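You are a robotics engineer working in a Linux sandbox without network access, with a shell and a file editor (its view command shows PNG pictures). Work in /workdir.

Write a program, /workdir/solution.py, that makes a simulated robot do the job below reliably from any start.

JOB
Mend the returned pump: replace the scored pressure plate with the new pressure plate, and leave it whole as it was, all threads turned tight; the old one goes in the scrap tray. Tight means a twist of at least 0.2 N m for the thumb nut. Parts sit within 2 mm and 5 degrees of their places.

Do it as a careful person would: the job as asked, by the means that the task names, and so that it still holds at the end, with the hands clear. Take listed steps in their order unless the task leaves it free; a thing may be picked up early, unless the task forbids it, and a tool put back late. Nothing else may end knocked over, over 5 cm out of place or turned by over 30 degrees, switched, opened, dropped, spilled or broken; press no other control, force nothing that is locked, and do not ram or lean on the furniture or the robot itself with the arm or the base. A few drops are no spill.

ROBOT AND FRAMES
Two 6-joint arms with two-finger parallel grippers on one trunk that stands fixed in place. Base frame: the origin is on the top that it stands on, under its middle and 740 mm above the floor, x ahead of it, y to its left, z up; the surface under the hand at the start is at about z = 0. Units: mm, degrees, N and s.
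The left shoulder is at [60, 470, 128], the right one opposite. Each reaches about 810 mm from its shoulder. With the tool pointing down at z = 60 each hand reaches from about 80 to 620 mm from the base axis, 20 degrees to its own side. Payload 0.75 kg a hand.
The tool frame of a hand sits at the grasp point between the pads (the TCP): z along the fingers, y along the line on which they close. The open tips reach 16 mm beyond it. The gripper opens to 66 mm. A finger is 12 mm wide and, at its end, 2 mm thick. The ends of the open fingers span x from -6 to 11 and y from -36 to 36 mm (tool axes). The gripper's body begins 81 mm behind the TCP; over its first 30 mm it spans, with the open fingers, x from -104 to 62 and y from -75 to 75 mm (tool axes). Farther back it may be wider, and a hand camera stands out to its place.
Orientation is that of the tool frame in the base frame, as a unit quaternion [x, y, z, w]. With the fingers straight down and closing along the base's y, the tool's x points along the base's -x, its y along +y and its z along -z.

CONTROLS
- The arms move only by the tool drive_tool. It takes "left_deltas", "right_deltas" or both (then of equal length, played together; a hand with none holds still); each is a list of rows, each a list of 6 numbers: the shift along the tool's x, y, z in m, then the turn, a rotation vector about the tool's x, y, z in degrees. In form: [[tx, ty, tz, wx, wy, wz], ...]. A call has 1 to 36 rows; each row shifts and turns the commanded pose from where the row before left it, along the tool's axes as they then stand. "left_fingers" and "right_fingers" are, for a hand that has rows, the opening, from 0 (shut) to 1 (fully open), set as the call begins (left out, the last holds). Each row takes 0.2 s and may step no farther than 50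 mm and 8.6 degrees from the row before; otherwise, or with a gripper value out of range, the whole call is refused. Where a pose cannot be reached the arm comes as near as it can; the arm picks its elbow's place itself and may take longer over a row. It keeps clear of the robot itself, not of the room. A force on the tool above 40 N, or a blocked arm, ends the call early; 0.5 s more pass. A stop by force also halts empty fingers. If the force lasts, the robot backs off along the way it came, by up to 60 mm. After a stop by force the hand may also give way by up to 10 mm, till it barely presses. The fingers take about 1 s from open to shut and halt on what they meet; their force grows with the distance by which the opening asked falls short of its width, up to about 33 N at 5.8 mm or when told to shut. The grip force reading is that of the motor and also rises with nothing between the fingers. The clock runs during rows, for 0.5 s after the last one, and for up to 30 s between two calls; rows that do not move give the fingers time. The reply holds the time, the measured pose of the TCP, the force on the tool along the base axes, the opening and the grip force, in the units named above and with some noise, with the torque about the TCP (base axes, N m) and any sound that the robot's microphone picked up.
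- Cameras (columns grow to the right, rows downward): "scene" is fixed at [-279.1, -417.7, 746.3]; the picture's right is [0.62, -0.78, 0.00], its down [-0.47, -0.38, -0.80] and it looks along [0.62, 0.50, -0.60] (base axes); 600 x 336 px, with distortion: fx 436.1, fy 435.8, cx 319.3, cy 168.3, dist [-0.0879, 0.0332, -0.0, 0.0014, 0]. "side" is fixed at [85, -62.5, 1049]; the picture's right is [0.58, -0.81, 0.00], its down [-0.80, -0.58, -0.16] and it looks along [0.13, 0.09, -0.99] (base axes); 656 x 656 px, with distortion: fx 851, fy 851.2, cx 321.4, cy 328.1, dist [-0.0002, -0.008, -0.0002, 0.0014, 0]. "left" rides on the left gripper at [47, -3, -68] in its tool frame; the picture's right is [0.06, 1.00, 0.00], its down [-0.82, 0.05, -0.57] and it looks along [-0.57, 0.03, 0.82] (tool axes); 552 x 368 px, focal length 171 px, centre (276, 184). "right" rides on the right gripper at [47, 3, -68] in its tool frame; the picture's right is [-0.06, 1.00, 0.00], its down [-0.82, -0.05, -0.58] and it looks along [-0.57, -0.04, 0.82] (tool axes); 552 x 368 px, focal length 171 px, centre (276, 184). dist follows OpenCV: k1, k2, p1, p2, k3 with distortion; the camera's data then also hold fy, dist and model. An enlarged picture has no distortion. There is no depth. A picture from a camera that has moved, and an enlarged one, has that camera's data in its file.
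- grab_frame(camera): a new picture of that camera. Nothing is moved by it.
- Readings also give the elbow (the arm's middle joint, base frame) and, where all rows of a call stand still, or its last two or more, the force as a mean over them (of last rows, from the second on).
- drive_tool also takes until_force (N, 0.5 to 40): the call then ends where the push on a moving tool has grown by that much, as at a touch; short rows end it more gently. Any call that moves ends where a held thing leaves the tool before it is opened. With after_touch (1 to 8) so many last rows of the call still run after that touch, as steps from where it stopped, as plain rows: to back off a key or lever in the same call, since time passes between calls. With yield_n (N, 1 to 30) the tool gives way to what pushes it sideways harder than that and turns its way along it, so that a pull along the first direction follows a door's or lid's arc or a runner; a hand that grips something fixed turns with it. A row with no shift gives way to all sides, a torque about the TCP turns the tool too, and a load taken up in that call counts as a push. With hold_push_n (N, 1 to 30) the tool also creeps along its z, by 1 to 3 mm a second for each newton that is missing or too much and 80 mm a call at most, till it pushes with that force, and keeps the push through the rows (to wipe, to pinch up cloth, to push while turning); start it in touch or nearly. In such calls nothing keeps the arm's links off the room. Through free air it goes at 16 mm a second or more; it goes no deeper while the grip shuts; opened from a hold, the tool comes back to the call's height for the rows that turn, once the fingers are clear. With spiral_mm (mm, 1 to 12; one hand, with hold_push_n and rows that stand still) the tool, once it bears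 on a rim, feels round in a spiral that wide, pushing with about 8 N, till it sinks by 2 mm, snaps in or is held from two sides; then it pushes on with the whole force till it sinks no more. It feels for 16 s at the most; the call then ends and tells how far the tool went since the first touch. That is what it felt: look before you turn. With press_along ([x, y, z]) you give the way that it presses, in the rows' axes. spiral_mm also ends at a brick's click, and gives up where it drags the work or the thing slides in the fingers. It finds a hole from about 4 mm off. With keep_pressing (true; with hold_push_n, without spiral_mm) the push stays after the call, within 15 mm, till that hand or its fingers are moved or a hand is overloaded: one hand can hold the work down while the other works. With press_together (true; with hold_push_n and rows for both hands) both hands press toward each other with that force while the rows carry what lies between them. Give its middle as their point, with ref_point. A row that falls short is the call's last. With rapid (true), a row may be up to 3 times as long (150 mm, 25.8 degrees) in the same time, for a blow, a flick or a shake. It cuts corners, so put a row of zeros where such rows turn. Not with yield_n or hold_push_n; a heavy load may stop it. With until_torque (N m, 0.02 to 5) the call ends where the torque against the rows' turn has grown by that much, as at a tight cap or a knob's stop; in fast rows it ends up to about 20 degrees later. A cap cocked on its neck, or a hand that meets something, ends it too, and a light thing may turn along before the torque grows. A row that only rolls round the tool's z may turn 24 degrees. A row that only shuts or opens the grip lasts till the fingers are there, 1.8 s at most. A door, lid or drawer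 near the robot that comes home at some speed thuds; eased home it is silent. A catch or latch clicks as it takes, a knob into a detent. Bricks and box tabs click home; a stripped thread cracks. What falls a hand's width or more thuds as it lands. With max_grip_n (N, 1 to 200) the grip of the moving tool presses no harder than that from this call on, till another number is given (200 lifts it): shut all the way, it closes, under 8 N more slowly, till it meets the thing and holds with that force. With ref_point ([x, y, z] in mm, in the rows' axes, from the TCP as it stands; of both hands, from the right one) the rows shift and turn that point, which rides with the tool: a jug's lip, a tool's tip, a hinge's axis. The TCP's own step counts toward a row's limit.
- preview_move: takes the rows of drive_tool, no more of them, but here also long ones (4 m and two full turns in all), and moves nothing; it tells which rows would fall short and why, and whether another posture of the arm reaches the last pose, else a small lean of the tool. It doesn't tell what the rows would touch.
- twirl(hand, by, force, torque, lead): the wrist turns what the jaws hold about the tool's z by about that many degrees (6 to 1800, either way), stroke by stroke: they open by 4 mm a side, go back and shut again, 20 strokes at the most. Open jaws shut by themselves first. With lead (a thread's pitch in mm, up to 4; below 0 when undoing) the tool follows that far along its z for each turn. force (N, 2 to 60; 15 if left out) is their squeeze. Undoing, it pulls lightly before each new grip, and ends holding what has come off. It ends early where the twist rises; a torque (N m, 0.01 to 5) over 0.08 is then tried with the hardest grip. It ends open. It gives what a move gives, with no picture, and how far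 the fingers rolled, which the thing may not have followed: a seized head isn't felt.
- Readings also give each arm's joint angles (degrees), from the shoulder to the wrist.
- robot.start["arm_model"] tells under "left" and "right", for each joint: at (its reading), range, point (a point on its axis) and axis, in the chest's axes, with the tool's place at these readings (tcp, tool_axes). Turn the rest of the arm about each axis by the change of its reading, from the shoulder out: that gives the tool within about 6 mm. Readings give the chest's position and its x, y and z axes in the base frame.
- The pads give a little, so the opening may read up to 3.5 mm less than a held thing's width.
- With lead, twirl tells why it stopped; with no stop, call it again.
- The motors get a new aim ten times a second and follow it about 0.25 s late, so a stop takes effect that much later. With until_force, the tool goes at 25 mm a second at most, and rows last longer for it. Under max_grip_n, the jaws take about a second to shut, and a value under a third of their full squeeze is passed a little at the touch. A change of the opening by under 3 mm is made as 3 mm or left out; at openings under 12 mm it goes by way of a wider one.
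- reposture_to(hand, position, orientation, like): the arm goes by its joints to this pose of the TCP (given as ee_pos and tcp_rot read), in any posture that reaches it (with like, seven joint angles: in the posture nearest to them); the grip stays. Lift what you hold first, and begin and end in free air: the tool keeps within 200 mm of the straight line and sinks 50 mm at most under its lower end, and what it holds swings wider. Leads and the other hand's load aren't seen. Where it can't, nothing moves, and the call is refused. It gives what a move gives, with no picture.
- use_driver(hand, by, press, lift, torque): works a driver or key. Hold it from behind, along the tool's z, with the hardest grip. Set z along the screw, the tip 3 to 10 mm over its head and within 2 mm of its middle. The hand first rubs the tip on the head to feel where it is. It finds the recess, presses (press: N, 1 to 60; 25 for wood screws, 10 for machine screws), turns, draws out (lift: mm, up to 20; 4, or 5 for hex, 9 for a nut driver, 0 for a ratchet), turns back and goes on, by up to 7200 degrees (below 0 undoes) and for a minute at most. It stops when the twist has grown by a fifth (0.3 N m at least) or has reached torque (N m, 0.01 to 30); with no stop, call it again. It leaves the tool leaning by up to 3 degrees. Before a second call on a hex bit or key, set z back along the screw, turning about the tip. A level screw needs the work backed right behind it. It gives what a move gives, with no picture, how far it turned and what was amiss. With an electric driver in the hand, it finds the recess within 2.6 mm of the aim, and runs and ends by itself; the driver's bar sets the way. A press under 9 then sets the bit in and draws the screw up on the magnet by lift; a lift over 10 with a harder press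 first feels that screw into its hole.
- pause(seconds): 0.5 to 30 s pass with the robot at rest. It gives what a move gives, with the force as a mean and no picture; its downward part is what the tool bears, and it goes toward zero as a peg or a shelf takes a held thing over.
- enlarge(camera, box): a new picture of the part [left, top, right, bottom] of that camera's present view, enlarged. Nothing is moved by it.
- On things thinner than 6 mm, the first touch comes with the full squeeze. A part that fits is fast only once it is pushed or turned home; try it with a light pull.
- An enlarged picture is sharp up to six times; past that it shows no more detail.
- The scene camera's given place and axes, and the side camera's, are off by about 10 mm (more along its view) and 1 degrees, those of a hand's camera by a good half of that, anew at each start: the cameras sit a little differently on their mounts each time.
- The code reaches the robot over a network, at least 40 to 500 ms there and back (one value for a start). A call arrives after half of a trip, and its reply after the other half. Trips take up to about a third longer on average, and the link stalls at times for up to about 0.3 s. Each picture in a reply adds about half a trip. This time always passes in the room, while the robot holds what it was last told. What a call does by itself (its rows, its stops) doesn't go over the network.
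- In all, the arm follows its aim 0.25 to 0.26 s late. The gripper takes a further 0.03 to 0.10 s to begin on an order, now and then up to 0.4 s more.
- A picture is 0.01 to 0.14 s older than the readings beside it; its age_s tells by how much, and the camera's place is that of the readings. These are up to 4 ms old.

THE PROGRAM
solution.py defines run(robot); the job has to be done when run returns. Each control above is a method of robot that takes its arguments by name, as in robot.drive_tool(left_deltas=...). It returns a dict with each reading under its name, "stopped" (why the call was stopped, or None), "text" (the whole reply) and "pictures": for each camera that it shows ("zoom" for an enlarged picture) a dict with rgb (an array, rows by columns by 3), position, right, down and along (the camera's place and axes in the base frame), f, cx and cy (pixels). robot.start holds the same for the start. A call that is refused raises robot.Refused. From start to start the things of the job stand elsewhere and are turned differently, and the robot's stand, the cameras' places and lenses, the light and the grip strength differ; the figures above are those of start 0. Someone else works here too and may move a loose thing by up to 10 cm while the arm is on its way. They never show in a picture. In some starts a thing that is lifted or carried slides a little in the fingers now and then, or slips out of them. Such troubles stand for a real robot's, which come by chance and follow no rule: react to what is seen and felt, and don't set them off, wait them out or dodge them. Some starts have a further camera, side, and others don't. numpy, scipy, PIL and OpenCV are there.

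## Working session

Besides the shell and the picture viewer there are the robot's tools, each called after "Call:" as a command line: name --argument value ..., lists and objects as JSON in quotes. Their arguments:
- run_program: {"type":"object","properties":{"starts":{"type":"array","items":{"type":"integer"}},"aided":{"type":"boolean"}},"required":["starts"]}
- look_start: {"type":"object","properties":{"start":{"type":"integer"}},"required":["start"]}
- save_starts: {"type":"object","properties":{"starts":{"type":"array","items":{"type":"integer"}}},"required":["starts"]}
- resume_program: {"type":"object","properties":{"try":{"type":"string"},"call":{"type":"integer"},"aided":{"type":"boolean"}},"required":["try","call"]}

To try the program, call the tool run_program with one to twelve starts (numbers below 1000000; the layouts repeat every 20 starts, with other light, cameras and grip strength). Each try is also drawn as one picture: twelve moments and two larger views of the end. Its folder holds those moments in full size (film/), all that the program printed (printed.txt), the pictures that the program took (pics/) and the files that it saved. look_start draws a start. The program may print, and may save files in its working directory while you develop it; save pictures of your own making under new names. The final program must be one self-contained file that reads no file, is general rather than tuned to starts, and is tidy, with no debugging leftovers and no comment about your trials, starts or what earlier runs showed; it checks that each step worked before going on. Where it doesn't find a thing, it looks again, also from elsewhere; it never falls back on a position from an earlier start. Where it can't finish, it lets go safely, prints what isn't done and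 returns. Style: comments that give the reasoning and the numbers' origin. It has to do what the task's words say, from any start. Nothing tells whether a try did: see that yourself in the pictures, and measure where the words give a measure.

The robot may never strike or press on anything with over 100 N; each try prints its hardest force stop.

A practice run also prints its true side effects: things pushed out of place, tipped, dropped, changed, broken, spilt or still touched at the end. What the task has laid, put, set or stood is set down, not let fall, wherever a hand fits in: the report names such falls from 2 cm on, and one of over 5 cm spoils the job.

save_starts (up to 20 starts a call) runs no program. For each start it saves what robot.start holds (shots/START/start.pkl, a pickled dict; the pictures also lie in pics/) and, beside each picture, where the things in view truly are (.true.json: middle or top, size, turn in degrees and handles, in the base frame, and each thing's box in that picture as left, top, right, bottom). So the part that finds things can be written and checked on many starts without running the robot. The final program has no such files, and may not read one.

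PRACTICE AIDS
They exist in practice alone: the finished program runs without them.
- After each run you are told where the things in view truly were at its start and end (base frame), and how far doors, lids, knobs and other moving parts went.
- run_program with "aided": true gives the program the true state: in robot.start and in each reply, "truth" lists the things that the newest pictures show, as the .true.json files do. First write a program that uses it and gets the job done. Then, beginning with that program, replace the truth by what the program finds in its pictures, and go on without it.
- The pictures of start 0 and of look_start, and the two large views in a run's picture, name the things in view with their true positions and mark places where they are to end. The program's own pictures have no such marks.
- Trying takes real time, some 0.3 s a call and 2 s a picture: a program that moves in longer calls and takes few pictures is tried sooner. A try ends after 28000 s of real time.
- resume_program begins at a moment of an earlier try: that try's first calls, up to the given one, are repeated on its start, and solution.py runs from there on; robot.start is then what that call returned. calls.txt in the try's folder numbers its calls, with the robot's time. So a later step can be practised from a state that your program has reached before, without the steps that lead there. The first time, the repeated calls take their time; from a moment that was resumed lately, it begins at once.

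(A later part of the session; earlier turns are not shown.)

```bash
cd /workdir; cat runs/003_start0/printed.txt
```

```text
/workdir/runs/003_start0 True
t 1.5 cmd [315. 100. 220.] err [-0.5  0.4  6.2] [-0.57 -0.34  0.11] F [-0.7, -0.7, 2.3] [0.06, 0.09, 0.0] [55.4, 17.7, 0.0, 66.5, 0.1, 95.2, 55.5] None
t 2.6 cmd [315. 100. 170.] err [ 0.  -0.9  5. ] [-0.46 -0.23  0.11] F [1.3, -0.8, 1.4] [0.04, 0.05, 0.03] [55.4, 18.0, 0.0, 75.9, 0.1, 85.7, 55.5] None
t 4.2 cmd [315. 100. 170.] err [-0.3 -0.2  3.2] [-0.34 -0.11  0.11] F [0.9, -1.8, 2.0] [0.12, 0.08, 0.03] [55.4, 18.0, 0.0, 76.2, 0.1, 85.5, 55.5] None
t 4.9 cmd [316. 100. 170.] err [-1.3 -0.1  3. ] [-0.34 -0.11  0.11] F [-1.1, 1.8, -0.3] [-0.03, 0.03, 0.01] [55.4, 18.0, 0.0, 76.3, 0.1, 85.5, 55.5] None
t 5.7 cmd [317. 100. 170.] err [-2.3 -0.1  3. ] [-0.34 -0.11  0.11] F [-1.9, 2.2, -1.5] [-0.04, 0.03, 0.01] [55.4, 18.0, 0.0, 76.3, 0.1, 85.5, 55.5] None
t 6.4 cmd [318. 100. 170.] err [-2.2  0.4  1.9] [-0.23  0.    0.23] F [-1.9, 3.9, -0.7] [0.0, -0.02, 0.01] [55.3, 18.1, 0.0, 76.3, 0.1, 85.5, 55.4] None
t 7.2 cmd [319. 100. 170.] err [-2.2  0.9  1.9] [-0.23  0.    0.23] F [-2.0, 2.5, -1.5] [0.0, -0.03, -0.01] [55.1, 18.1, 0.0, 76.2, 0.1, 85.5, 55.3] None
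t 7.9 cmd [320. 100. 170.] err [-2.9  0.2  1. ] [-0.11  0.    0.23] F [-3.3, 4.2, -1.7] [-0.08, -0.06, 0.04] [55.1, 18.4, 0.0, 76.1, 0.1, 85.5, 55.3] None
t 8.7 cmd [321. 100. 170.] err [-2.7  0.2  1. ] [-0.11  0.    0.23] F [-4.8, 5.3, -2.6] [-0.13, -0.07, 0.02] [55.0, 18.5, 0.0, 75.9, 0.1, 85.6, 55.1] None
t 9.6 cmd [320. 100. 170.] err [-1.6  0.1  1.1] [-0.11  0.    0.23] F [-0.9, 1.5, -1.1] [-0.05, -0.01, 0.0] [55.0, 18.5, 0.0, 75.8, 0.1, 85.6, 55.1] None
t 10.4 cmd [319. 100. 170.] err [-0.5  0.1  1.1] [-0.11  0.    0.23] F [-1.5, 1.9, -1.3] [-0.06, -0.02, -0.04] [55.0, 18.5, 0.0, 75.8, 0.1, 85.6, 55.1] None
t 11.2 cmd [318. 100. 170.] err [0.4 0.  1.1] [-0.11  0.    0.23] F [-0.5, -0.4, -0.1] [0.0, -0.01, 0.0] [55.0, 18.5, 0.0, 75.8, 0.1, 85.6, 55.1] None
t 11.9 cmd [317. 100. 170.] err [1.4 0.1 1. ] [-0.11  0.    0.23] F [1.9, -2.4, 2.0] [0.04, 0.02, 0.02] [55.0, 18.6, 0.0, 75.8, 0.1, 85.6, 55.1] None
t 12.7 cmd [316. 100. 170.] err [ 1.6 -0.4  0.9] [-0.11  0.    0.11] F [3.0, -2.3, 1.2] [0.06, 0.04, 0.01] [55.1, 18.6, 0.0, 75.8, 0.1, 85.6, 55.2] None
t 13.4 cmd [315. 100. 170.] err [ 1.2 -0.2 -0.9] [0.11 0.23 0.11] F [2.9, -3.9, 1.4] [0.1, 0.07, -0.04] [55.3, 18.6, 0.0, 76.2, 0.1, 85.5, 55.3] None
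t 14.2 cmd [314. 100. 170.] err [ 1.   0.  -2.1] [0.34 0.23 0.11] F [3.2, -3.7, 1.6] [0.11, 0.08, 0.03] [55.4, 18.6, 0.0, 76.4, 0.1, 85.4, 55.5] None
t 14.9 cmd [313. 100. 170.] err [ 1.4 -0.7 -2.3] [0.34 0.23 0.11] F [3.2, -4.3, 2.1] [0.04, 0.1, -0.01] [55.5, 18.5, 0.0, 76.4, 0.1, 85.4, 55.6] None
t 15.9 cmd [313. 101. 170.] err [ 0.6 -0.8 -3.8] [0.34 0.34 0.11] F [4.1, -4.5, 1.8] [0.11, 0.06, -0.02] [55.5, 18.5, 0.0, 76.8, 0.1, 85.3, 55.6] None
t 16.6 cmd [313. 102. 170.] err [ 0.5 -1.8 -3.8] [0.34 0.34 0.11] F [3.1, -5.2, 2.1] [0.12, 0.07, 0.0] [55.5, 18.5, 0.0, 76.8, 0.1, 85.3, 55.6] None
t 17.4 cmd [313. 103. 170.] err [ 0.1 -1.9 -5.6] [0.57 0.46 0.11] F [3.5, -4.7, 0.2] [0.1, 0.07, 0.03] [55.5, 18.5, 0.0, 77.2, 0.1, 85.2, 55.6] None
t 18.1 cmd [313. 104. 170.] err [ 0.  -2.8 -5.6] [0.57 0.46 0.11] F [3.6, -5.5, 1.7] [0.13, 0.05, 0.02] [55.5, 18.5, 0.0, 77.2, 0.1, 85.2, 55.6] None
t 18.9 cmd [313. 105. 170.] err [ 0.2 -2.5 -6.5] [0.69 0.46 0.23] F [4.1, -5.7, 0.6] [0.13, 0.07, 0.02] [55.4, 18.3, 0.0, 77.6, 0.1, 85.0, 55.5] None
t 19.6 cmd [313. 106. 170.] err [ 0.2 -2.1 -6.7] [0.69 0.46 0.23] F [4.4, -6.0, 1.2] [0.11, 0.08, 0.01] [55.3, 18.1, 0.0, 77.9, 0.1, 84.8, 55.4] None
t 20.6 cmd [313. 105. 170.] err [ 0.1 -1.  -6.6] [0.57 0.46 0.23] F [3.1, -4.3, 0.2] [0.09, 0.03, 0.01] [55.3, 18.1, 0.0, 77.9, 0.1, 84.8, 55.4] None
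t 21.3 cmd [313. 104. 170.] err [ 0.1  0.1 -6.5] [0.57 0.46 0.23] F [2.2, -2.1, 0.0] [0.01, 0.03, 0.01] [55.3, 18.1, 0.0, 77.9, 0.1, 84.8, 55.4] None
t 22.1 cmd [313. 103. 170.] err [ 0.2  1.  -6.4] [0.57 0.46 0.23] F [0.2, 0.2, -2.1] [-0.02, -0.01, 0.01] [55.3, 18.1, 0.0, 77.9, 0.1, 84.8, 55.4] None
t 22.9 cmd [313. 102. 170.] err [ 0.2  1.3 -5.1] [0.46 0.34 0.11] F [-1.2, 1.4, -2.0] [-0.05, -0.06, 0.0] [55.4, 18.0, 0.0, 77.8, 0.1, 84.9, 55.4] None
t 23.6 cmd [313. 101. 170.] err [-0.2  1.3 -4.4] [0.46 0.46 0.11] F [-2.0, 3.5, -1.9] [-0.09, -0.08, -0.03] [55.4, 18.0, 0.0, 77.6, 0.1, 84.9, 55.5] None
t 24.4 cmd [313. 100. 170.] err [ 0.   1.2 -2.3] [0.23 0.23 0.11] F [-3.1, 3.4, -1.7] [-0.12, -0.06, 0.02] [55.5, 18.0, 0.0, 77.2, 0.1, 85.1, 55.6] None
t 25.1 cmd [313.  99. 170.] err [-0.2  1.5 -1.4] [0.11 0.23 0.11] F [-3.2, 3.3, -2.2] [-0.05, -0.1, -0.05] [55.6, 18.0, 0.0, 77.0, 0.1, 85.1, 55.6] None
t 25.9 cmd [313.  98. 170.] err [0.5 1.1 0.3] [-0.11  0.    0.11] F [-2.8, 5.1, -2.3] [-0.11, -0.08, -0.02] [55.6, 18.1, 0.0, 76.6, 0.1, 85.2, 55.7] None
t 26.8 cmd [313.  98. 171.] err [ 0.3  1.3 -0.6] [-0.11  0.    0.11] F [-3.2, 3.5, -1.6] [-0.13, -0.06, 0.01] [55.6, 18.1, 0.0, 76.6, 0.1, 85.3, 55.7] None
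t 27.6 cmd [313.  98. 172.] err [0.1 1.3 0. ] [-0.11  0.    0.11] F [-3.8, 4.2, -1.4] [-0.12, -0.08, 0.01] [55.6, 18.1, 0.0, 76.3, 0.1, 85.6, 55.7] None
t 28.3 cmd [313.  98. 173.] err [-0.2  1.7 -0.9] [0.11 0.11 0.11] F [-2.7, 5.0, -1.7] [-0.11, -0.05, -0.02] [55.6, 18.1, 0.0, 76.3, 0.1, 85.8, 55.7] None
t 29.1 cmd [313.  98. 174.] err [ 0.   1.4 -0.3] [0.   0.11 0.11] F [-2.6, 4.2, -1.6] [-0.09, -0.06, 0.03] [55.6, 18.1, 0.0, 76.0, 0.1, 86.0, 55.7] None
t 29.8 cmd [313.  98. 175.] err [ 0.   1.3 -1.1] [0.   0.11 0.11] F [-2.1, 2.4, -1.1] [-0.11, -0.07, 0.0] [55.6, 18.1, 0.0, 76.0, 0.1, 86.0, 55.7] None
t 30.6 cmd [313.  98. 176.] err [-0.3  1.7 -1.9] [0.11 0.23 0.11] F [-2.8, 4.1, -2.4] [-0.09, -0.06, 0.02] [55.6, 18.1, 0.0, 75.9, 0.1, 86.2, 55.7] None
t 31.5 cmd [313.  98. 175.] err [-0.1  1.6 -0.9] [0.11 0.23 0.11] F [-2.6, 4.3, -2.1] [-0.1, -0.06, -0.01] [55.6, 18.1, 0.0, 75.9, 0.1, 86.2, 55.7] None
t 32.3 cmd [313.  98. 174.] err [-0.1  1.5  0.2] [0.11 0.11 0.11] F [-0.3, 0.9, -0.2] [0.08, 0.05, -0.03] [55.7, 18.1, 0.0, 75.8, 0.1, 86.2, 55.7] None
t 33.1 cmd [313.  98. 173.] err [0.1 1.1 1.2] [0.   0.11 0.11] F [-0.9, 0.2, 0.7] [0.09, 0.08, 0.01] [55.7, 18.1, 0.0, 75.8, 0.1, 86.1, 55.7] None
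t 33.8 cmd [313.  98. 172.] err [0.3 0.7 2.2] [-0.11  0.    0.11] F [0.4, 0.1, 1.0] [0.08, 0.07, -0.03] [55.7, 18.1, 0.0, 75.9, 0.1, 86.0, 55.7] None
t 34.6 cmd [313.  98. 171.] err [0.6 0.2 2.9] [-0.23 -0.11  0.11] F [0.7, -2.2, 2.2] [0.07, 0.07, -0.03] [55.7, 18.1, 0.0, 75.9, 0.1, 85.8, 55.7] None
t 35.3 cmd [313.  98. 170.] err [0.9 0.  3.7] [-0.23 -0.23  0.11] F [0.9, -1.3, 1.9] [0.11, 0.08, -0.04] [55.7, 18.1, 0.0, 75.9, 0.1, 85.6, 55.7] None
t 36.1 cmd [313.  98. 169.] err [0.8 0.1 4.5] [-0.23 -0.23  0.11] F [1.1, -1.5, 2.8] [0.11, 0.07, -0.03] [55.7, 18.1, 0.0, 76.0, 0.1, 85.6, 55.7] None
t 36.9 cmd [313.  98. 168.] err [ 0.9 -0.1  4.3] [-0.46 -0.23  0.11] F [0.3, -0.2, 2.1] [0.08, 0.04, -0.01] [55.7, 18.1, 0.0, 76.2, 0.1, 85.3, 55.7] None
t 38.2 cmd [315. 152. 165.] err [ 1.4 -2.6 -3.3] [0.46 0.34 0.34] F [3.2, -4.7, 0.9] [0.07, 0.08, -0.02] [51.3, 11.2, 0.0, 88.3, 0.1, 81.2, 51.5] None
t 39.9 cmd [315.  48. 165.] err [-0.8  1.6  0.4] [-0.11  0.    0.  ] F [-2.7, 5.7, -2.7] [-0.11, 0.02, 0.01] [58.8, 27.4, 0.0, 62.9, 0.1, 89.7, 58.8] None
t 41.8 cmd [315. 100. 175.] err [ 0.5 -2.9 -6.1] [0.99 0.58 0.08] F [3.7, -5.9, 1.7] [0.1, 0.1, 0.01] [55.6, 19.6, 0.0, 74.6, 0.0, 86.9, 10.7] None
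t 43.8 cmd [315. 100. 175.] err [ 0.6 -1.5 -6.6] [0.89 0.73 0.16] F [3.7, -4.7, 1.1] [0.03, 0.02, 0.03] [55.4, 19.4, 0.0, 75.0, 0.0, 86.7, -34.5] None
t 47.9 cmd [315. 100. 175.] err [ 0.8 -1.4 -6.2] [ 0.65  0.52 -0.08] F [2.0, -3.6, 0.2] [-0.1, -0.04, 0.03] [55.4, 19.1, 0.0, 75.3, 0.1, 86.3, 100.3] None
t 50.3 cmd [200. 250. 175.] err [ 1.1 -1.9  0.6] [-0.23 -0.23  0.34] F [1.6, -3.1, 0.5] [-0.1, -0.03, 0.05] [57.6, -17.3, 0.0, 118.3, -0.1, 78.8, 57.9] None
t 51.6 cmd [200. 250.  80.] err [ 0.5 -1.9  5.3] [-0.57 -0.57  0.  ] F [-0.2, -1.3, 1.6] [0.06, 0.06, 0.05] [57.7, -11.3, 0.0, 131.1, -0.1, 59.5, 57.7] None
t 53.4 cmd [200. 250.  80.] err [ 0.1 -1.   3.8] [-0.46 -0.46  0.  ] F [0.4, -2.1, 1.5] [0.11, 0.06, -0.01] [57.7, -11.3, 0.0, 131.4, -0.1, 59.3, 57.7] None
66.0 0.1
t 55.8 cmd [200. 250.  80.] err [ 0.1 -0.7  3.3] [-0.46 -0.57  0.  ] F [0.4, -1.7, 1.1] [0.04, 0.07, 0.01] [57.7, -11.3, 0.0, 131.5, -0.1, 59.1, 57.7] None
33.0 0.1
t 58.0 cmd [200. 250.  80.] err [ 0.2 -0.7  3. ] [-0.46 -0.57  0.  ] F [0.6, 0.3, 2.5] [0.13, 0.08, 0.03] [57.7, -11.2, 0.0, 131.5, -0.1, 59.0, 57.7] None
16.1 0.1
t 60.1 cmd [200. 250.  80.] err [ 0.  -0.5  2.8] [-0.46 -0.57  0.  ] F [0.9, -0.5, 1.3] [0.0, 0.0, 0.02] [57.7, -11.2, 0.0, 131.6, -0.1, 59.0, 57.7] None
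0.0 25.7
```

```bash
cd /workdir; cat > dev/util.py <<'EOF'
import cv2, numpy as np, pickle, json, glob
np.set_printoptions(precision=3, suppress=True, linewidth=200)
def mont(ims, cols, name='/workdir/dev/m1.png', size=None, rgb=True):
    if size is None: size=(ims[0].shape[1],ims[0].shape[0])
    ims=[cv2.resize(i,size,interpolation=cv2.INTER_AREA) if (i.shape[1],i.shape[0])!=tuple(size) else i for i in ims]
    ims=[np.dstack([i]*3) if i.ndim==2 else i for i in ims]
    while len(ims)%cols: ims.append(np.zeros_like(ims[0]))
    M=np.vstack([np.hstack(ims[i:i+cols]) for i in range(0,len(ims),cols)])
    cv2.imwrite(name,M[...,::-1] if rgb else M)
EOF
cd dev; python3 -c "
from util import *
L=pickle.load(open('../runs/003_start0/log.pkl','rb'))
D={d['name']:d for d in L}
print(list(D))
mont([D['b']['pics'][0],D['b']['pics'][1],D['i']['pics'][0],D['k-90']['pics'][0],L[-4]['pics'][0],L[-3]['pics'][0],L[-2]['pics'][1],L[-1]['pics'][0],L[-1]['pics'][1]],3)
"
```

```text
['s', 'a', 'b', 'c', 'd', 'e', 'f', 'g', 'h', 'i', 'j', 'k-45', 'k-90', 'k45', 'w1.000000', 'w0.500000', 'w0.250000', 'w0.000000']Traceback (most recent call last):
  File "<string>", line 6, in <module>
    mont([D['b']['pics'][0],D['b']['pics'][1],D['i']['pics'][0],D['k-90']['pics'][0],L[-4]['pics'][0],L[-3]['pics'][0],L[-2]['pics'][1],L[-1]['pics'][0],L[-1]['pics'][1]],3)
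    ~~~~^^^^^^^^^^^^^^^^^^^^^^^^^^^^^^^^^^^^^^^^^^^^^^^^^^^^^^^^^^^^^^^^^^^^^^^^^^^^^^^^^^^^^^^^^^^^^^^^^^^^^^^^^^^^^^^^^^^^^^^^^^^^^^^^^^^^^^^^^^^^^^^^^^^^^^^^^^^^^^^^^^^^^
  File "/workdir/dev/util.py", line 4, in mont
    if size is None: size=(ims[0].shape[1],ims[0].shape[0])
                           ^^^^^^^^^^^^
AttributeError: 'dict' object has no attribute 'shape'
```

View /workdir/dev/m1.png

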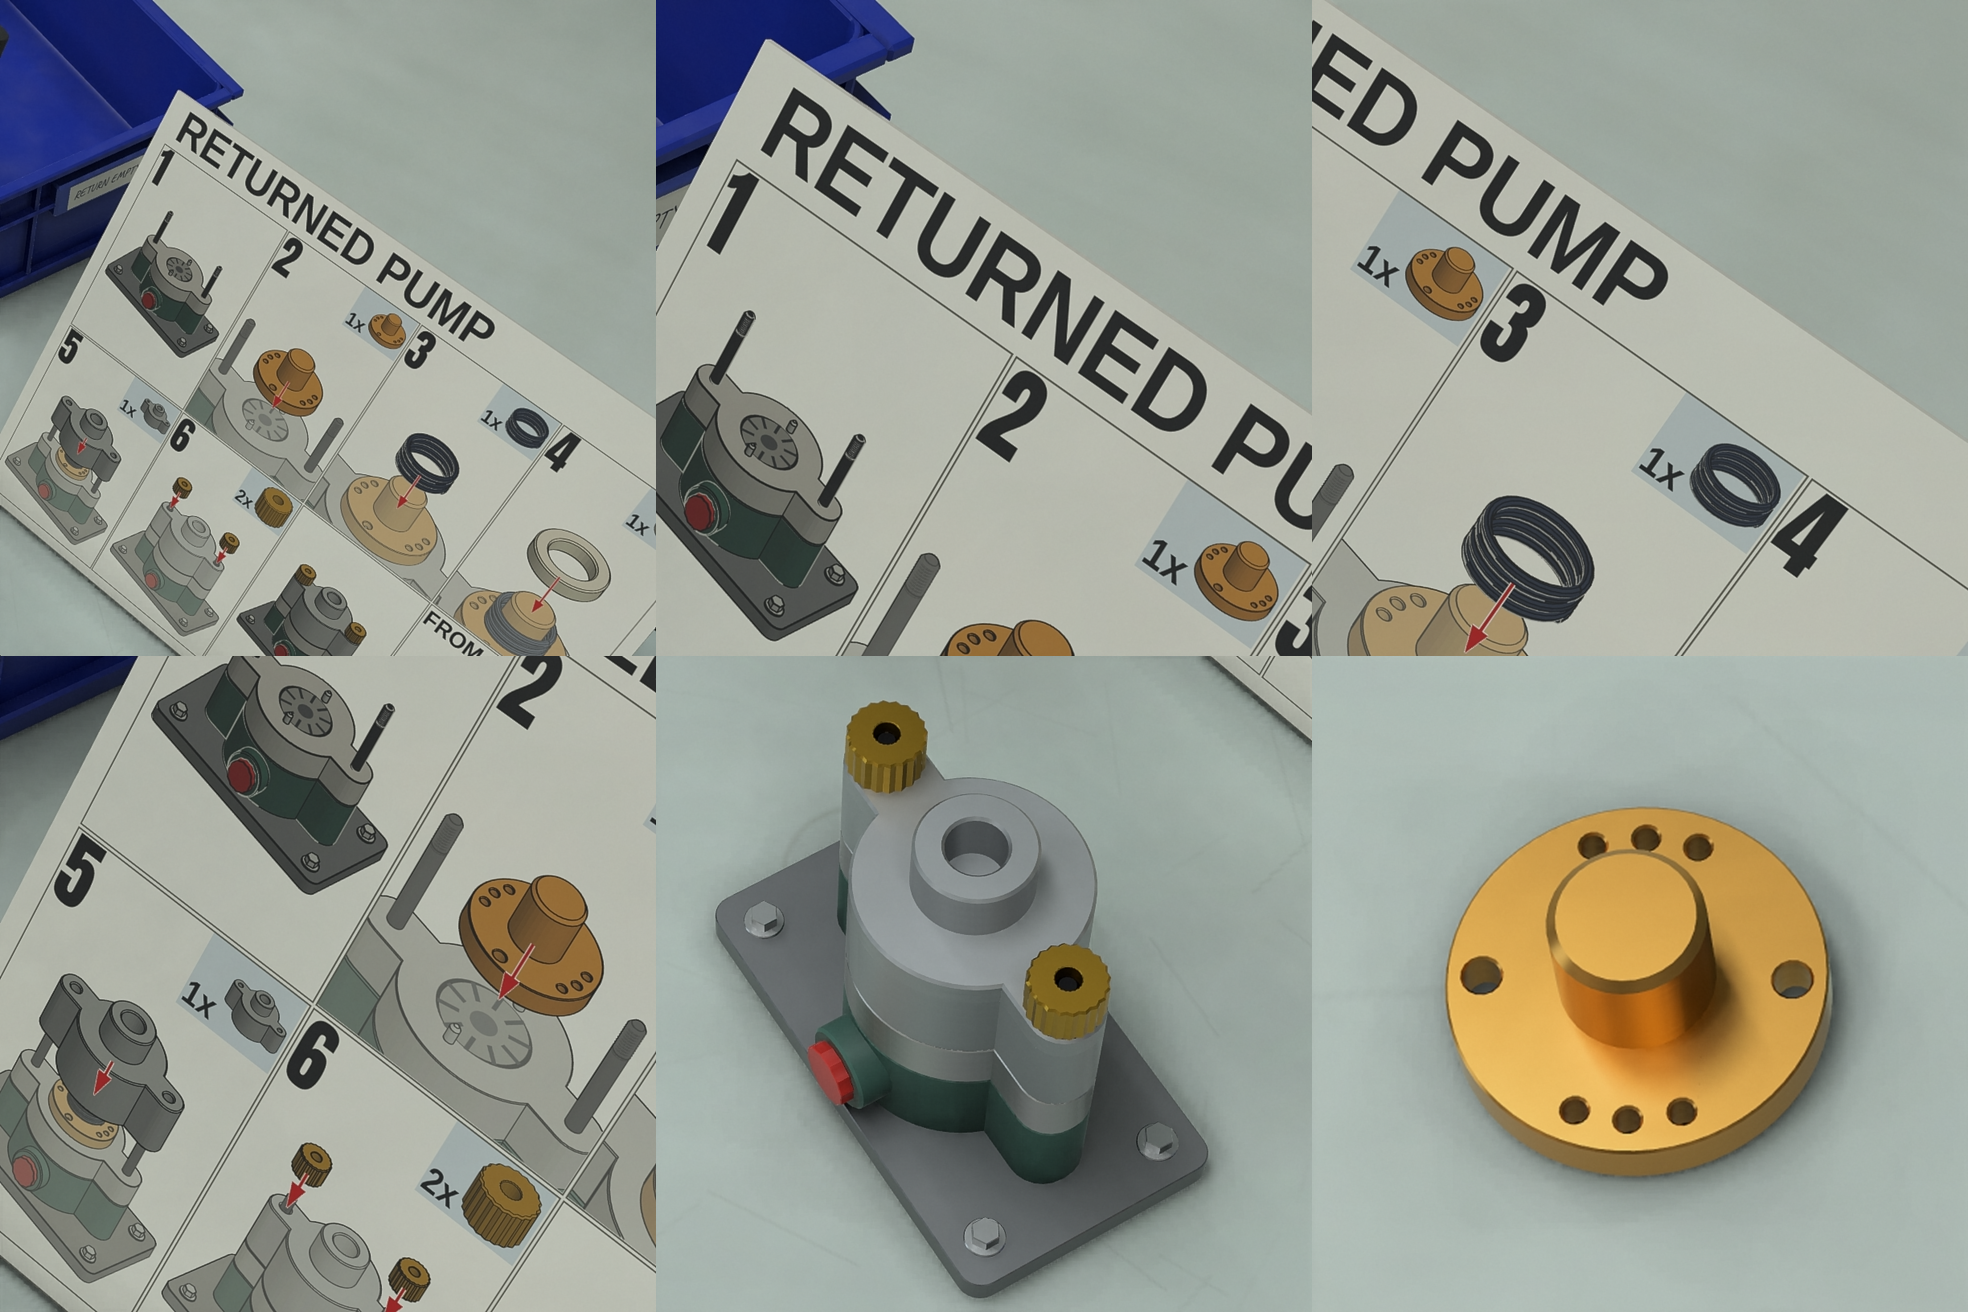

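```bash
cd /workdir/dev; sed -i "s/^    if size is None: size/    ims=[i['rgb'] if isinstance(i,dict) else i for i in ims]\n    if size is None: size/" util.py; rm -f m1.png; python3 -c "
from util import *
L=pickle.load(open('../runs/003_start0/log.pkl','rb'))
D={d['name']:d for d in L}
mont([D['b']['pics'][0],D['b']['pics'][1],D['i']['pics'][0],D['k-90']['pics'][0],L[-4]['pics'][0],L[-3]['pics'][0],L[-2]['pics'][1],L[-1]['pics'][0],L[-1]['pics'][1]],3)
"
```

```text
(no output)
```

View /workdir/dev/m1.png

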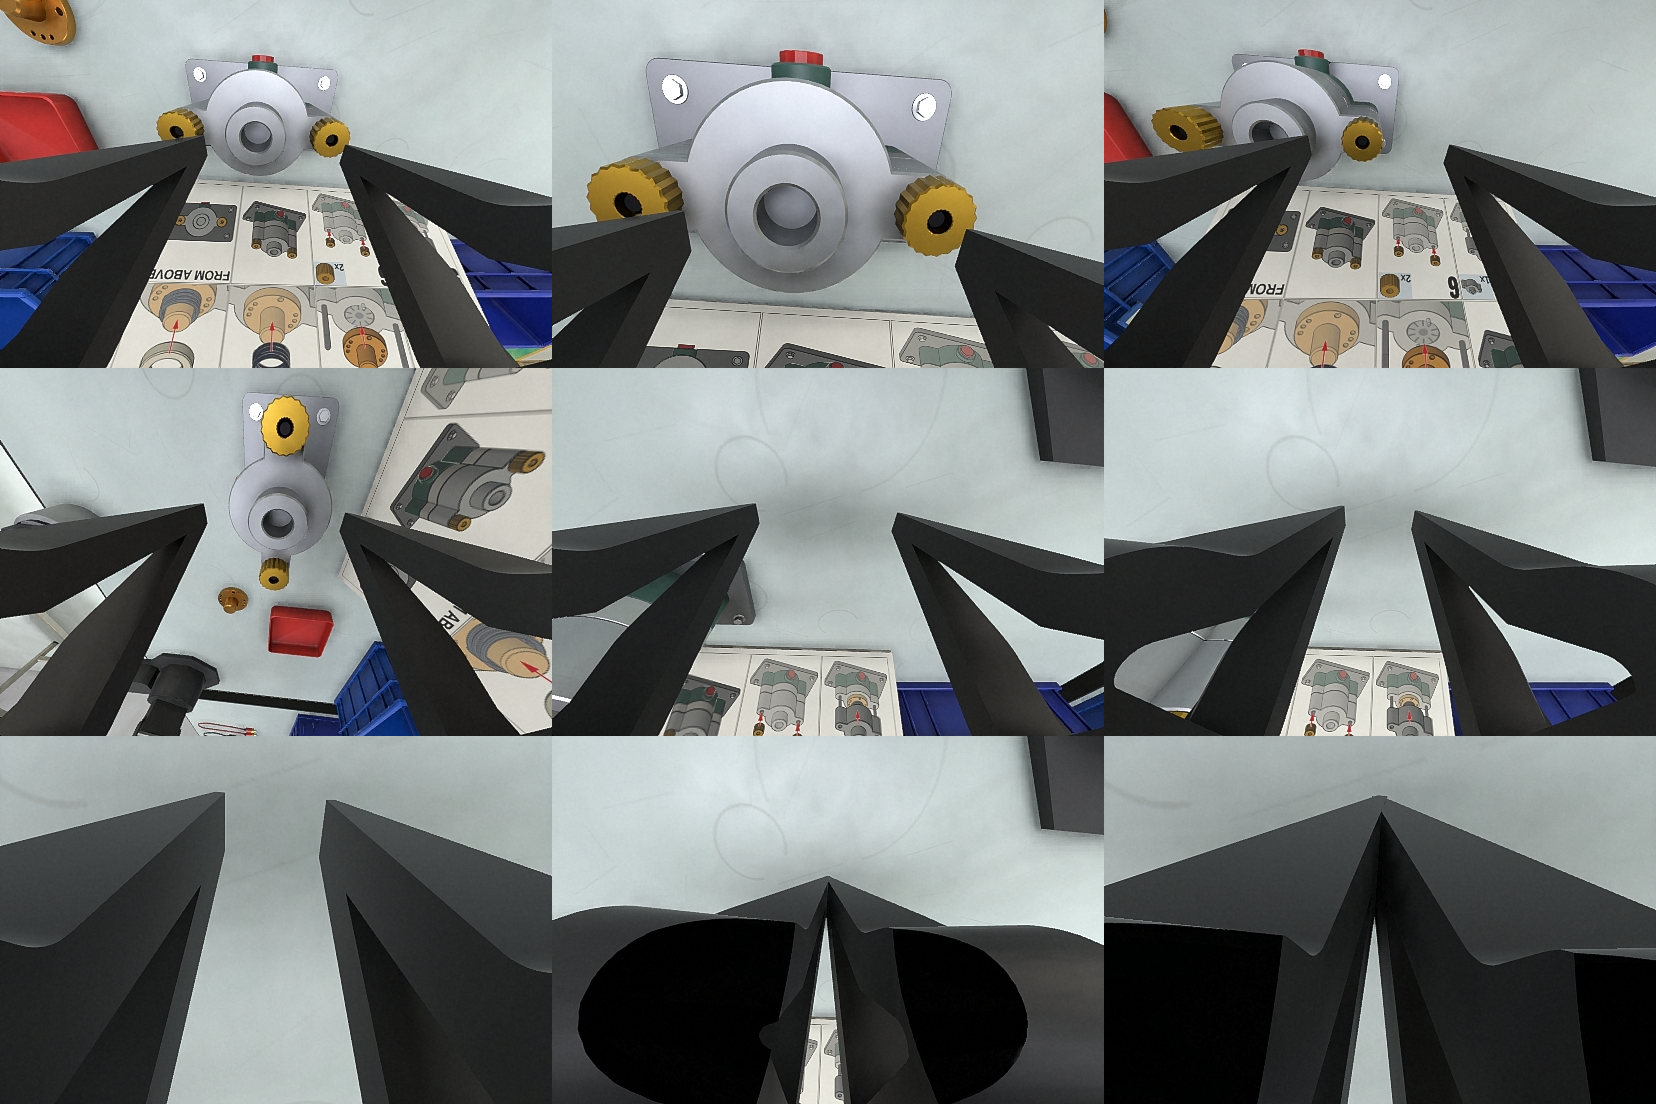

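```bash
cd /workdir/dev; rm -f m1.png; python3 -c "
from util import *
from scipy.spatial.transform import Rotation as Rot
ims=[]
for i in range(20):
    s=pickle.load(open(f'../shots/{i}/start.pkl','rb'))
    for h in ('left','right'):
        p=s['pictures'][h]; R=Rot.from_quat(s[h+'_tcp_rot']).as_matrix()
        if i<4: print(h,R.T@(p['position']-s[h+'_ee_pos']),R.T@p['right'],R.T@p['down'],R.T@p['along'],p['f'],p['cx'],p['cy'])
    ims.append(s['pictures']['left']['rgb'][:240,96:456])
mont(ims,5)
"
```

```text
left [ 47.881  -2.448 -69.557] [ 0.062  0.998 -0.001] [-0.818  0.05  -0.573] [-0.572  0.037  0.819] 171.4 276.0 184.0
right [ 47.431   4.265 -68.478] [-0.059  0.998 -0.001] [-0.818 -0.048 -0.574] [-0.573 -0.033  0.819] 171.4 276.0 184.0
left [ 47.25   -1.738 -70.148] [ 0.06   0.998 -0.001] [-0.817  0.049 -0.574] [-0.573  0.035  0.819] 171.4 276.0 184.0
right [ 46.359   4.191 -68.284] [-0.061  0.998  0.   ] [-0.817 -0.05  -0.574] [-0.573 -0.035  0.819] 171.4 276.0 184.0
left [ 48.05   -1.993 -69.64 ] [ 0.06   0.998 -0.   ] [-0.816  0.049 -0.576] [-0.575  0.035  0.818] 171.4 276.0 184.0
right [ 47.22    4.422 -68.391] [-0.061  0.998 -0.001] [-0.817 -0.051 -0.575] [-0.574 -0.035  0.818] 171.4 276.0 184.0
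left [ 45.899  -3.293 -69.977] [0.058 0.998 0.001] [-0.817  0.048 -0.574] [-0.573  0.033  0.819] 171.4 276.0 184.0
right [ 46.44    1.413 -68.655] [-0.063  0.998  0.001] [-0.817 -0.051 -0.574] [-0.573 -0.037  0.819] 171.4 276.0 184.0
```

View /workdir/dev/m1.png

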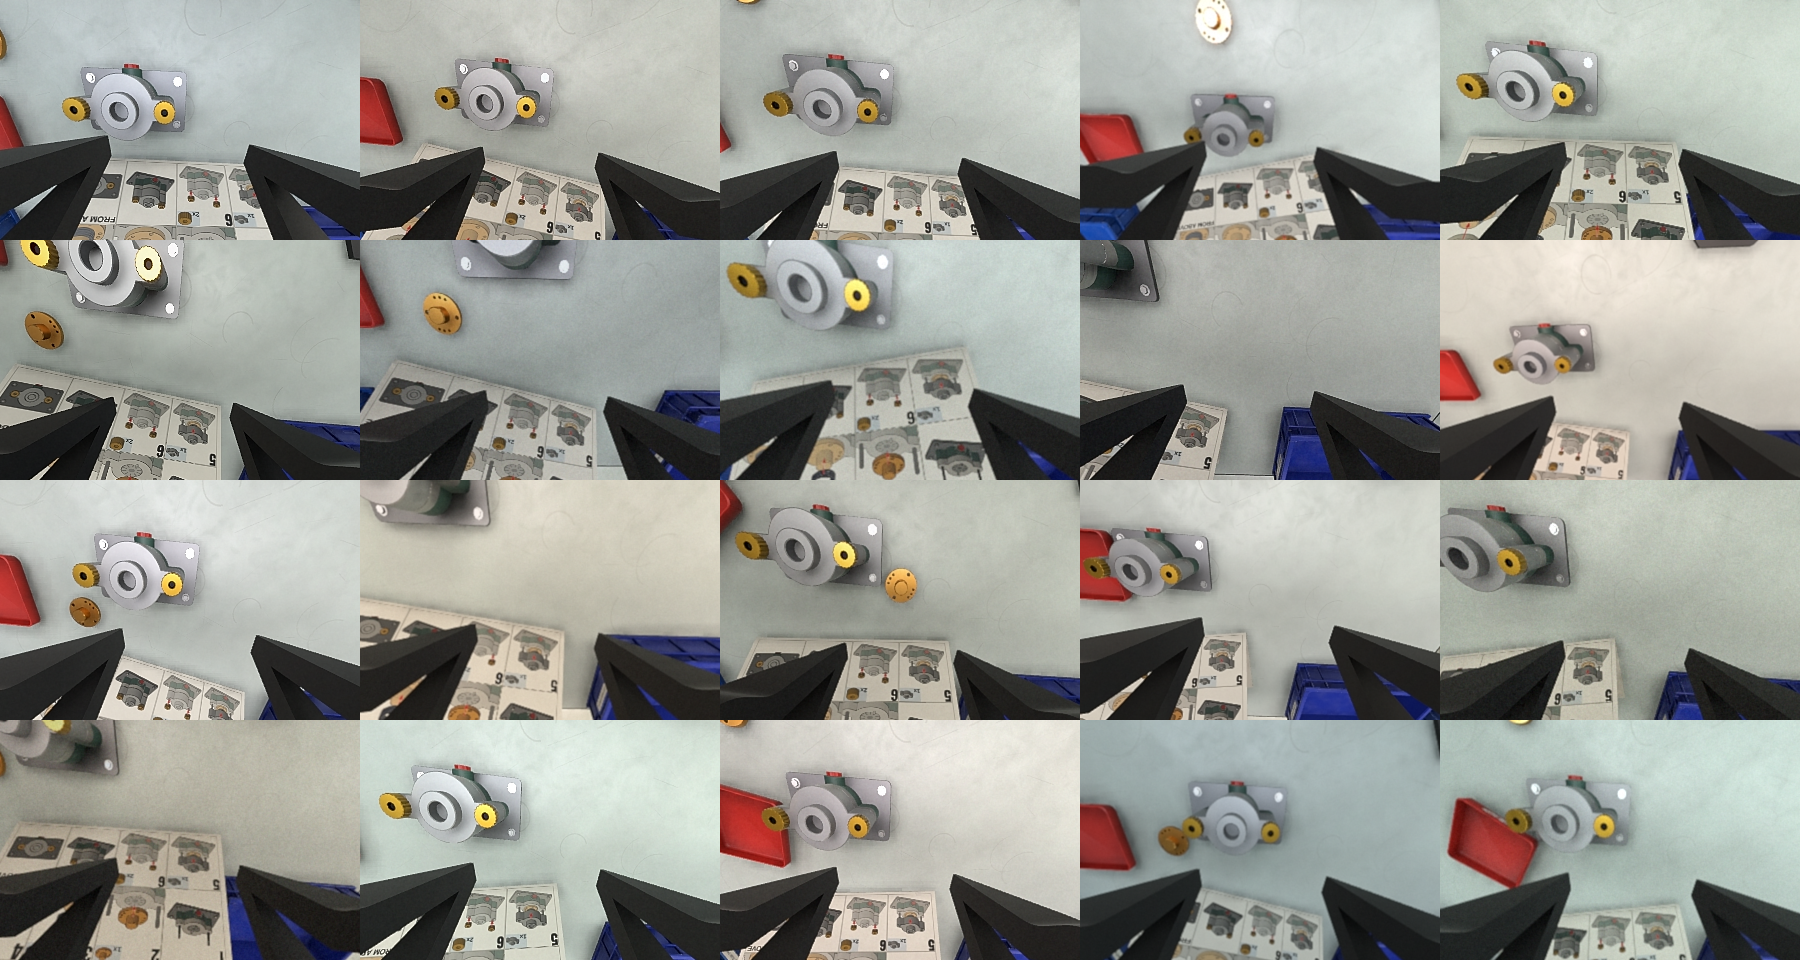

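```bash
cd /workdir/dev; cat > vis0.py <<'EOF'
"""offline measuring tools"""
from util import *
from scipy.spatial.transform import Rotation as Rot
from scipy.optimize import least_squares
def T(R=None,p=(0,0,0)):
    M=np.eye(4); M[:3,3]=p
    if R is not None: M[:3,:3]=R
    return M
inv=np.linalg.inv
def ap(M,P): return np.asarray(P)@M[:3,:3].T+M[:3,3]
def twist(x): return T(Rot.from_rotvec(np.radians(x[3:6])).as_matrix(),x[:3])
def untw(M): return np.r_[M[:3,3],np.degrees(Rot.from_matrix(M[:3,:3]).as_rotvec())]
def camT(p):
    R=np.array([p['right'],p['down'],p['along']]).T
    u,_,v=np.linalg.svd(R); return T(u@v,p['position'])
def toolT(r,h): return T(Rot.from_quat(r[h+'_tcp_rot']).as_matrix(),r[h+'_ee_pos'])
def proj(p,P): return P[...,:2]/P[...,2:]*p['f']+[p['cx']-.5,p['cy']-.5]
def loadpic(f):
    p=json.load(open(f.replace('.png','.json'))); p={k:(np.array(v) if isinstance(v,list) else v) for k,v in p.items()}
    p['rgb']=cv2.imread(f)[...,::-1].copy(); return p
def circ(x,y,r,z,n=48,a0=0,a1=360):
    a=np.radians(a0+(np.arange(n)+.5)/n*(a1-a0))
    return np.c_[x+r*np.cos(a),y+r*np.sin(a),np.full(n,z),-np.sin(a),np.cos(a),np.zeros(n)]
def line(a,b,n=12):
    a,b=np.array(a,float),np.array(b,float); t=(np.arange(n)+.5)/n
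    return np.c_[a+t[:,None]*(b-a),np.tile((b-a)/np.linalg.norm(b-a),(n,1))]
def sil(x,y,r,z0,z1,eye,n=8):
    d=eye[:2]-[x,y]; D=np.hypot(*d); a=np.arctan2(d[1],d[0]); b=np.arccos(min(r/D,.999))
    return np.vstack([line([x+r*np.cos(a+s*b),y+r*np.sin(a+s*b),z0],[x+r*np.cos(a+s*b),y+r*np.sin(a+s*b),z1],n) for s in (1,-1)])
def hidden(P,eye,solids,eps=.25):
    d=eye-P; out=np.zeros(len(P),bool); dz=np.where(abs(d[:,2])<1e-6,1e-6,d[:,2])
    for x,y,r,z0,z1,*b in solids:
        ta,tb=(z0+eps-P[:,2])/dz,(z1-eps-P[:,2])/dz
        t0,t1=np.maximum(np.minimum(ta,tb),0),np.minimum(np.maximum(ta,tb),1)
        o=P[:,:2]-[x,y]; t=np.clip(-(o*d[:,:2]).sum(1)/((d[:,:2]**2).sum(1)+1e-9),t0,t1)
        dist=lambda t:np.linalg.norm(o+t[:,None]*d[:,:2],axis=1)
        h=(t1>t0)&(dist(t)<r-eps)
        if b: h&=np.maximum(dist(t0),dist(t1))>b[0]+eps
        out|=h
    return out
def edges(p,uv,n,L,sig=.8,thr=2.5):
    k=('s',sig)
    if k not in p: p[k]=cv2.GaussianBlur(p['rgb'].astype(np.float32),(0,0),sig)
    s=np.arange(-L-1,L+1.01,.5); t=np.c_[-n[:,1],n[:,0]]; pr=0
    for o in (-1.5,0,1.5):
        X=(uv[:,None]+s[None,:,None]*n[:,None]+o*t[:,None]).astype(np.float32)
        pr=pr+cv2.remap(p[k],X[...,0],X[...,1],cv2.INTER_CUBIC,borderMode=cv2.BORDER_REPLICATE)/3
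    g=np.linalg.norm(pr[:,2:]-pr[:,:-2],axis=2); s=s[1:-1]
    a,b,c=g[:,:-2],g[:,1:-1],g[:,2:]; pk=(b>a)&(b>=c)&(b>thr)
    off=s[1:-1]+.5*.5*(a-c)/np.minimum(a-2*b+c,-1e-6)
    w=np.where(pk,np.sqrt(b)*np.exp(-.5*(np.clip(off,-99,99)/(L*.5))**2),0); j=w.argmax(1); i=np.arange(len(uv))
    return np.where(w[i,j]>0,off[i,j],np.nan),b[i,j]
def normals(p,M,E):
    P=ap(M,E[:,:3]); uv=proj(p,P); t=proj(p,ap(M,E[:,:3]+.01*E[:,3:6]))-uv; t/=np.linalg.norm(t,axis=1)[:,None]+1e-12
    return uv,np.c_[t[:,1],-t[:,0]],P
def draw(p,uv,col=(255,0,0),im=None,s=2):
    if im is None: im=cv2.resize(p['rgb'],None,fx=s,fy=s,interpolation=cv2.INTER_CUBIC)
    for u in uv:
        if np.all(np.abs(u)<3000): cv2.circle(im,tuple(np.round(((u+.5)*s-.5)*16).astype(int).tolist()),14,col,-1,cv2.LINE_AA,4)
    return im
def darkmask(p):
    if 'dm' not in p:
        g=p['rgb'].max(2); m=(g<100)&(g.astype(int)-p['rgb'].min(2)<16)
        m=cv2.morphologyEx(m.astype(np.uint8),cv2.MORPH_OPEN,np.ones((5,5)))
        n,l,st,_=cv2.connectedComponentsWithStats(m); m=np.isin(l,[i for i in range(1,n) if st[i,4]>6000])
        p['dm']=cv2.dilate(m.astype(np.uint8),np.ones((11,11)))
    return p['dm']
def usable(p,uv,P,mask=True):
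    H,W=p['rgb'].shape[:2]; ok=(P[:,2]>5)&(uv[:,0]>3)&(uv[:,0]<W-4)&(uv[:,1]>3)&(uv[:,1]<H-4)
    if mask:
        i=np.clip(np.nan_to_num(uv),0,[W-1,H-1]).astype(int); ok&=darkmask(p)[i[:,1],i[:,0]]==0
    return ok
def coarse(p,M,model,d,R=60,mask=True,rolls=(-6,-3,0,3,6),scales=(.9,.95,1,1.05,1.1)):
    im=cv2.GaussianBlur(p['rgb'].astype(np.float32),(0,0),1.5); gx=cv2.Sobel(im,-1,1,0)/8; gy=cv2.Sobel(im,-1,0,1)/8
    maps=[]
    for k in range(8):
        a=k*np.pi/8; g=np.linalg.norm(gx*np.cos(a)+gy*np.sin(a),axis=2); o=np.linalg.norm(-gx*np.sin(a)+gy*np.cos(a),axis=2)
        maps.append(np.pad((g*g-o*o)/(g*g+o*o+16),R))
    E,sol=model(d,inv(M)[:3,3]); E=E[~hidden(E[:,:3],inv(M)[:3,3],sol)]; best=(-1,)
    c=ap(M,E[:,:3]).mean(0); ray=c/np.linalg.norm(c)
    for ro in rolls:
        for sc in scales:
            M2=T(Rot.from_rotvec(ray*np.radians(ro)).as_matrix(),c*(sc-1))@M
            uv,n,P=normals(p,M2,E); ok=usable(p,uv,P,False); S=0
            for u,nn in zip(np.round(uv[ok]).astype(int),n[ok]):
                S=S+maps[int(round(np.arctan2(nn[1],nn[0])/np.pi*8))%8][u[1]:u[1]+2*R+1,u[0]:u[0]+2*R+1]
            j=np.unravel_index(S.argmax(),S.shape)
            if S[j]>best[0]: best=(S[j],M2,np.array([j[1]-R,j[0]-R]),E[ok],uv[ok])
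    _,M2,sh,E,uv=best
    x=least_squares(lambda x:np.r_[(proj(p,ap(twist(x)@M2,E[:,:3]))-uv-sh).ravel(),x[:3]*.5],np.zeros(6)).x
    return twist(x)@M2
def bundle(pics,Ms,model,d,free,Ls=(4,3,2,2),mask=True,verbose=True):
    d=dict(d); Ms=list(Ms)
    for L in Ls:
        obs=[]
        for p,M in zip(pics,Ms):
            eye=inv(M)[:3,3]; E,sol=model(d,eye); uv,n,P=normals(p,M,E); ok=usable(p,uv,P,mask)&~hidden(E[:,:3],eye,sol)
            i=np.nonzero(ok)[0]; off,s=edges(p,uv[i],n[i],L); g=~np.isnan(off); i=i[g]
            obs.append((i,uv[i]+off[g,None]*n[i],n[i],np.sqrt(s[g]/(s[g]+10)),eye))
        def res1(k,x,dd):
            i,q,n,w,eye=obs[k]; E,_=model(dd,eye)
            return w*((proj(pics[k],ap(Ms[k]@twist(x),E[i,:3]))-q)*n).sum(1)
        for it in range(4):
            nf=len(free); N=nf+6*len(pics); H=np.eye(N)*1e-3; b=np.zeros(N); rs=[]
            for k in range(len(pics)):
                r=res1(k,np.zeros(6),d); rs.append(r)
                J=np.array([(res1(k,np.zeros(6),{**d,f:d[f]+.01})-r)/.01 for f in free]+[(res1(k,e*.01,d)-r)/.01 for e in np.eye(6)]).T
                w=1/(1+(r/(.2*L))**2); idx=np.r_[np.arange(nf),nf+6*k+np.arange(6)].astype(int)
                H[np.ix_(idx,idx)]+=J.T@(J*w[:,None]); b[idx]-=J.T@(r*w)
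            x=np.linalg.solve(H,b)
            for j,f in enumerate(free): d[f]+=x[j]
            for k in range(len(pics)): Ms[k]=Ms[k]@twist(x[nf+6*k:nf+6*k+6])
    if verbose:
        sd=np.sqrt(np.diag(inv(H)))*.3
        print('med',np.array([np.median(abs(r)) for r in rs]).round(2)); print(', '.join('%s=%.2f(%.2f)'%(f,d[f],sd[j]) for j,f in enumerate(free)))
    return Ms,d
def overlay(p,M,model,d,s=2,mask=True,im=None,col=(255,0,0)):
    eye=inv(M)[:3,3]; E,sol=model(d,eye); uv,n,P=normals(p,M,E); ok=usable(p,uv,P,mask)&~hidden(E[:,:3],eye,sol)
    return draw(p,uv[ok],s=s,im=im,col=col)
EOF
cat > pm0.py <<'EOF'
from vis0 import *
def outline(R,r,z,n=30):
    a=np.degrees(np.arcsin(r/R)); y0=np.sqrt(R*R-r*r)
    return np.vstack([circ(0,0,R,z,n,-90+a,90-a),circ(0,0,R,z,n,90+a,270-a),circ(0,52,r,z,12,0,180),circ(0,-52,r,z,12,180,360)]+[line([sx*r,sy*y0,z],[sx*r,sy*52,z],4) for sx in (1,-1) for sy in (1,-1)])
def rrect(a,b,r,z):
    return np.vstack([line([s*a,-b+r,z],[s*a,b-r,z],30) for s in (1,-1)]+[line([-a+r,s*b,z],[a-r,s*b,z],20) for s in (1,-1)]+[circ(sx*(a-r),sy*(b-r),r,z,4,a0,a0+90) for sx,sy,a0 in ((1,1,0),(-1,1,90),(-1,-1,180),(1,-1,270))])
D0=dict(a=45,b=75,cr=8,bz=8,bx=33,by=63,wr=6.5,wz=9.5,R=38,er=13,gz=48,cz=107,Rt=37.5,br=19,bore=10.5,nr=12.2,nb=4,bri=18.3,tz=127,nz=123,jz=66,ch=.8)
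def pump(d,eye):
    g=type('o',(),d)
    E=[rrect(g.a,g.b,g.cr,g.bz),rrect(g.a,g.b,g.cr,0),outline(g.R,g.er,g.gz),outline(g.R,g.er,g.jz),outline(g.Rt,g.er-g.R+g.Rt,g.cz),circ(0,0,g.br,g.tz-g.ch),circ(0,0,g.br,g.cz),circ(0,0,g.bore,g.tz,30)]
    E+=[circ(sx*g.bx,sy*g.by,g.wr,g.wz,16) for sx in (1,-1) for sy in (1,-1)]
    E+=[sil(0,0,g.R,10,105,eye,20),sil(0,0,g.br,108,126,eye)]
    for s in (1,-1): E+=[circ(0,52*s,g.nr,g.nz,30),circ(0,52*s,g.nb,g.nz,20),sil(0,52*s,g.er,10,105,eye,20)]
    sol=[(0,0,g.R,g.bz,g.cz),(0,0,g.br,g.cz,g.tz-g.ch)]+[(0,s*y,g.er,g.bz,g.cz) for s in (1,-1) for y in (36,41,46,52)]+[(0,s*52,g.nr,g.cz,g.nz) for s in (1,-1)]+[(-45,0,15,15,42)]
    E=np.vstack(E)
    # the base plate's lower rim shows only on the sides that face the camera
    low=np.abs(E[:,2])<1e-9; out=np.c_[E[:,4],-E[:,3]]; out*=np.sign((out*E[:,:2]).sum(1))[:,None]
    E[low&(((eye[:2]-E[:,:2])*out).sum(1)<.3*eye[2]),:3]=[0,0,50]
    return E,sol
EOF
cat > t1.py <<'EOF'
from pm0 import *
L=pickle.load(open('../runs/003_start0/log.pkl','rb'))[1:14]
pics=[d['pics'][1] for d in L]+[loadpic('../runs/002_start14/pics/005_zoom.png')]
Ms=[inv(camT(p))@T(None,[315,100,0]) for p in pics]; Ms[-1]=Ms[-1]@T(None,[0,50,0])
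Ms=[coarse(p,M,pump,D0,R=100) for p,M in zip(pics,Ms)]
Ms,d=bundle(pics,Ms,pump,D0,[],(8,6,4))
Ms,d=bundle(pics,Ms,pump,d,[k for k in D0 if k not in ('cz','ch')],(6,4,3,2,2))
pickle.dump((Ms,d),open('t1.pkl','wb'))
mont([overlay(pics[k],Ms[k],pump,d)[:736,100:1000] for k in (1,11)]+[overlay(pics[-1],Ms[-1],pump,d)[y:y+736,100:1000] for y in (50,570)],2)
EOF
rm m1.png; time python3 t1.py
```

```text
med [0.73 0.92 0.89 0.73 0.91 0.96 0.81 0.69 0.86 0.91 0.87 0.64 0.95 0.66]

med [0.33 0.58 0.49 0.4  0.53 0.53 0.49 0.52 0.53 0.46 0.53 0.49 0.58 0.44]
a=45.26(0.04), b=74.13(0.05), cr=8.23(0.16), bz=9.96(0.12), bx=33.96(0.04), by=63.02(0.06), wr=6.45(0.03), wz=8.84(0.16), R=38.03(0.02), er=12.72(0.02), gz=47.64(0.10), Rt=37.75(0.01), br=19.77(0.01), bore=10.51(0.01), nr=12.47(0.01), nb=4.26(0.01), bri=18.30(9.49), tz=124.14(0.04), nz=121.07(0.04), jz=65.60(0.09)
real	0m16.837s
user	0m16.739s
sys	0m0.348s
```

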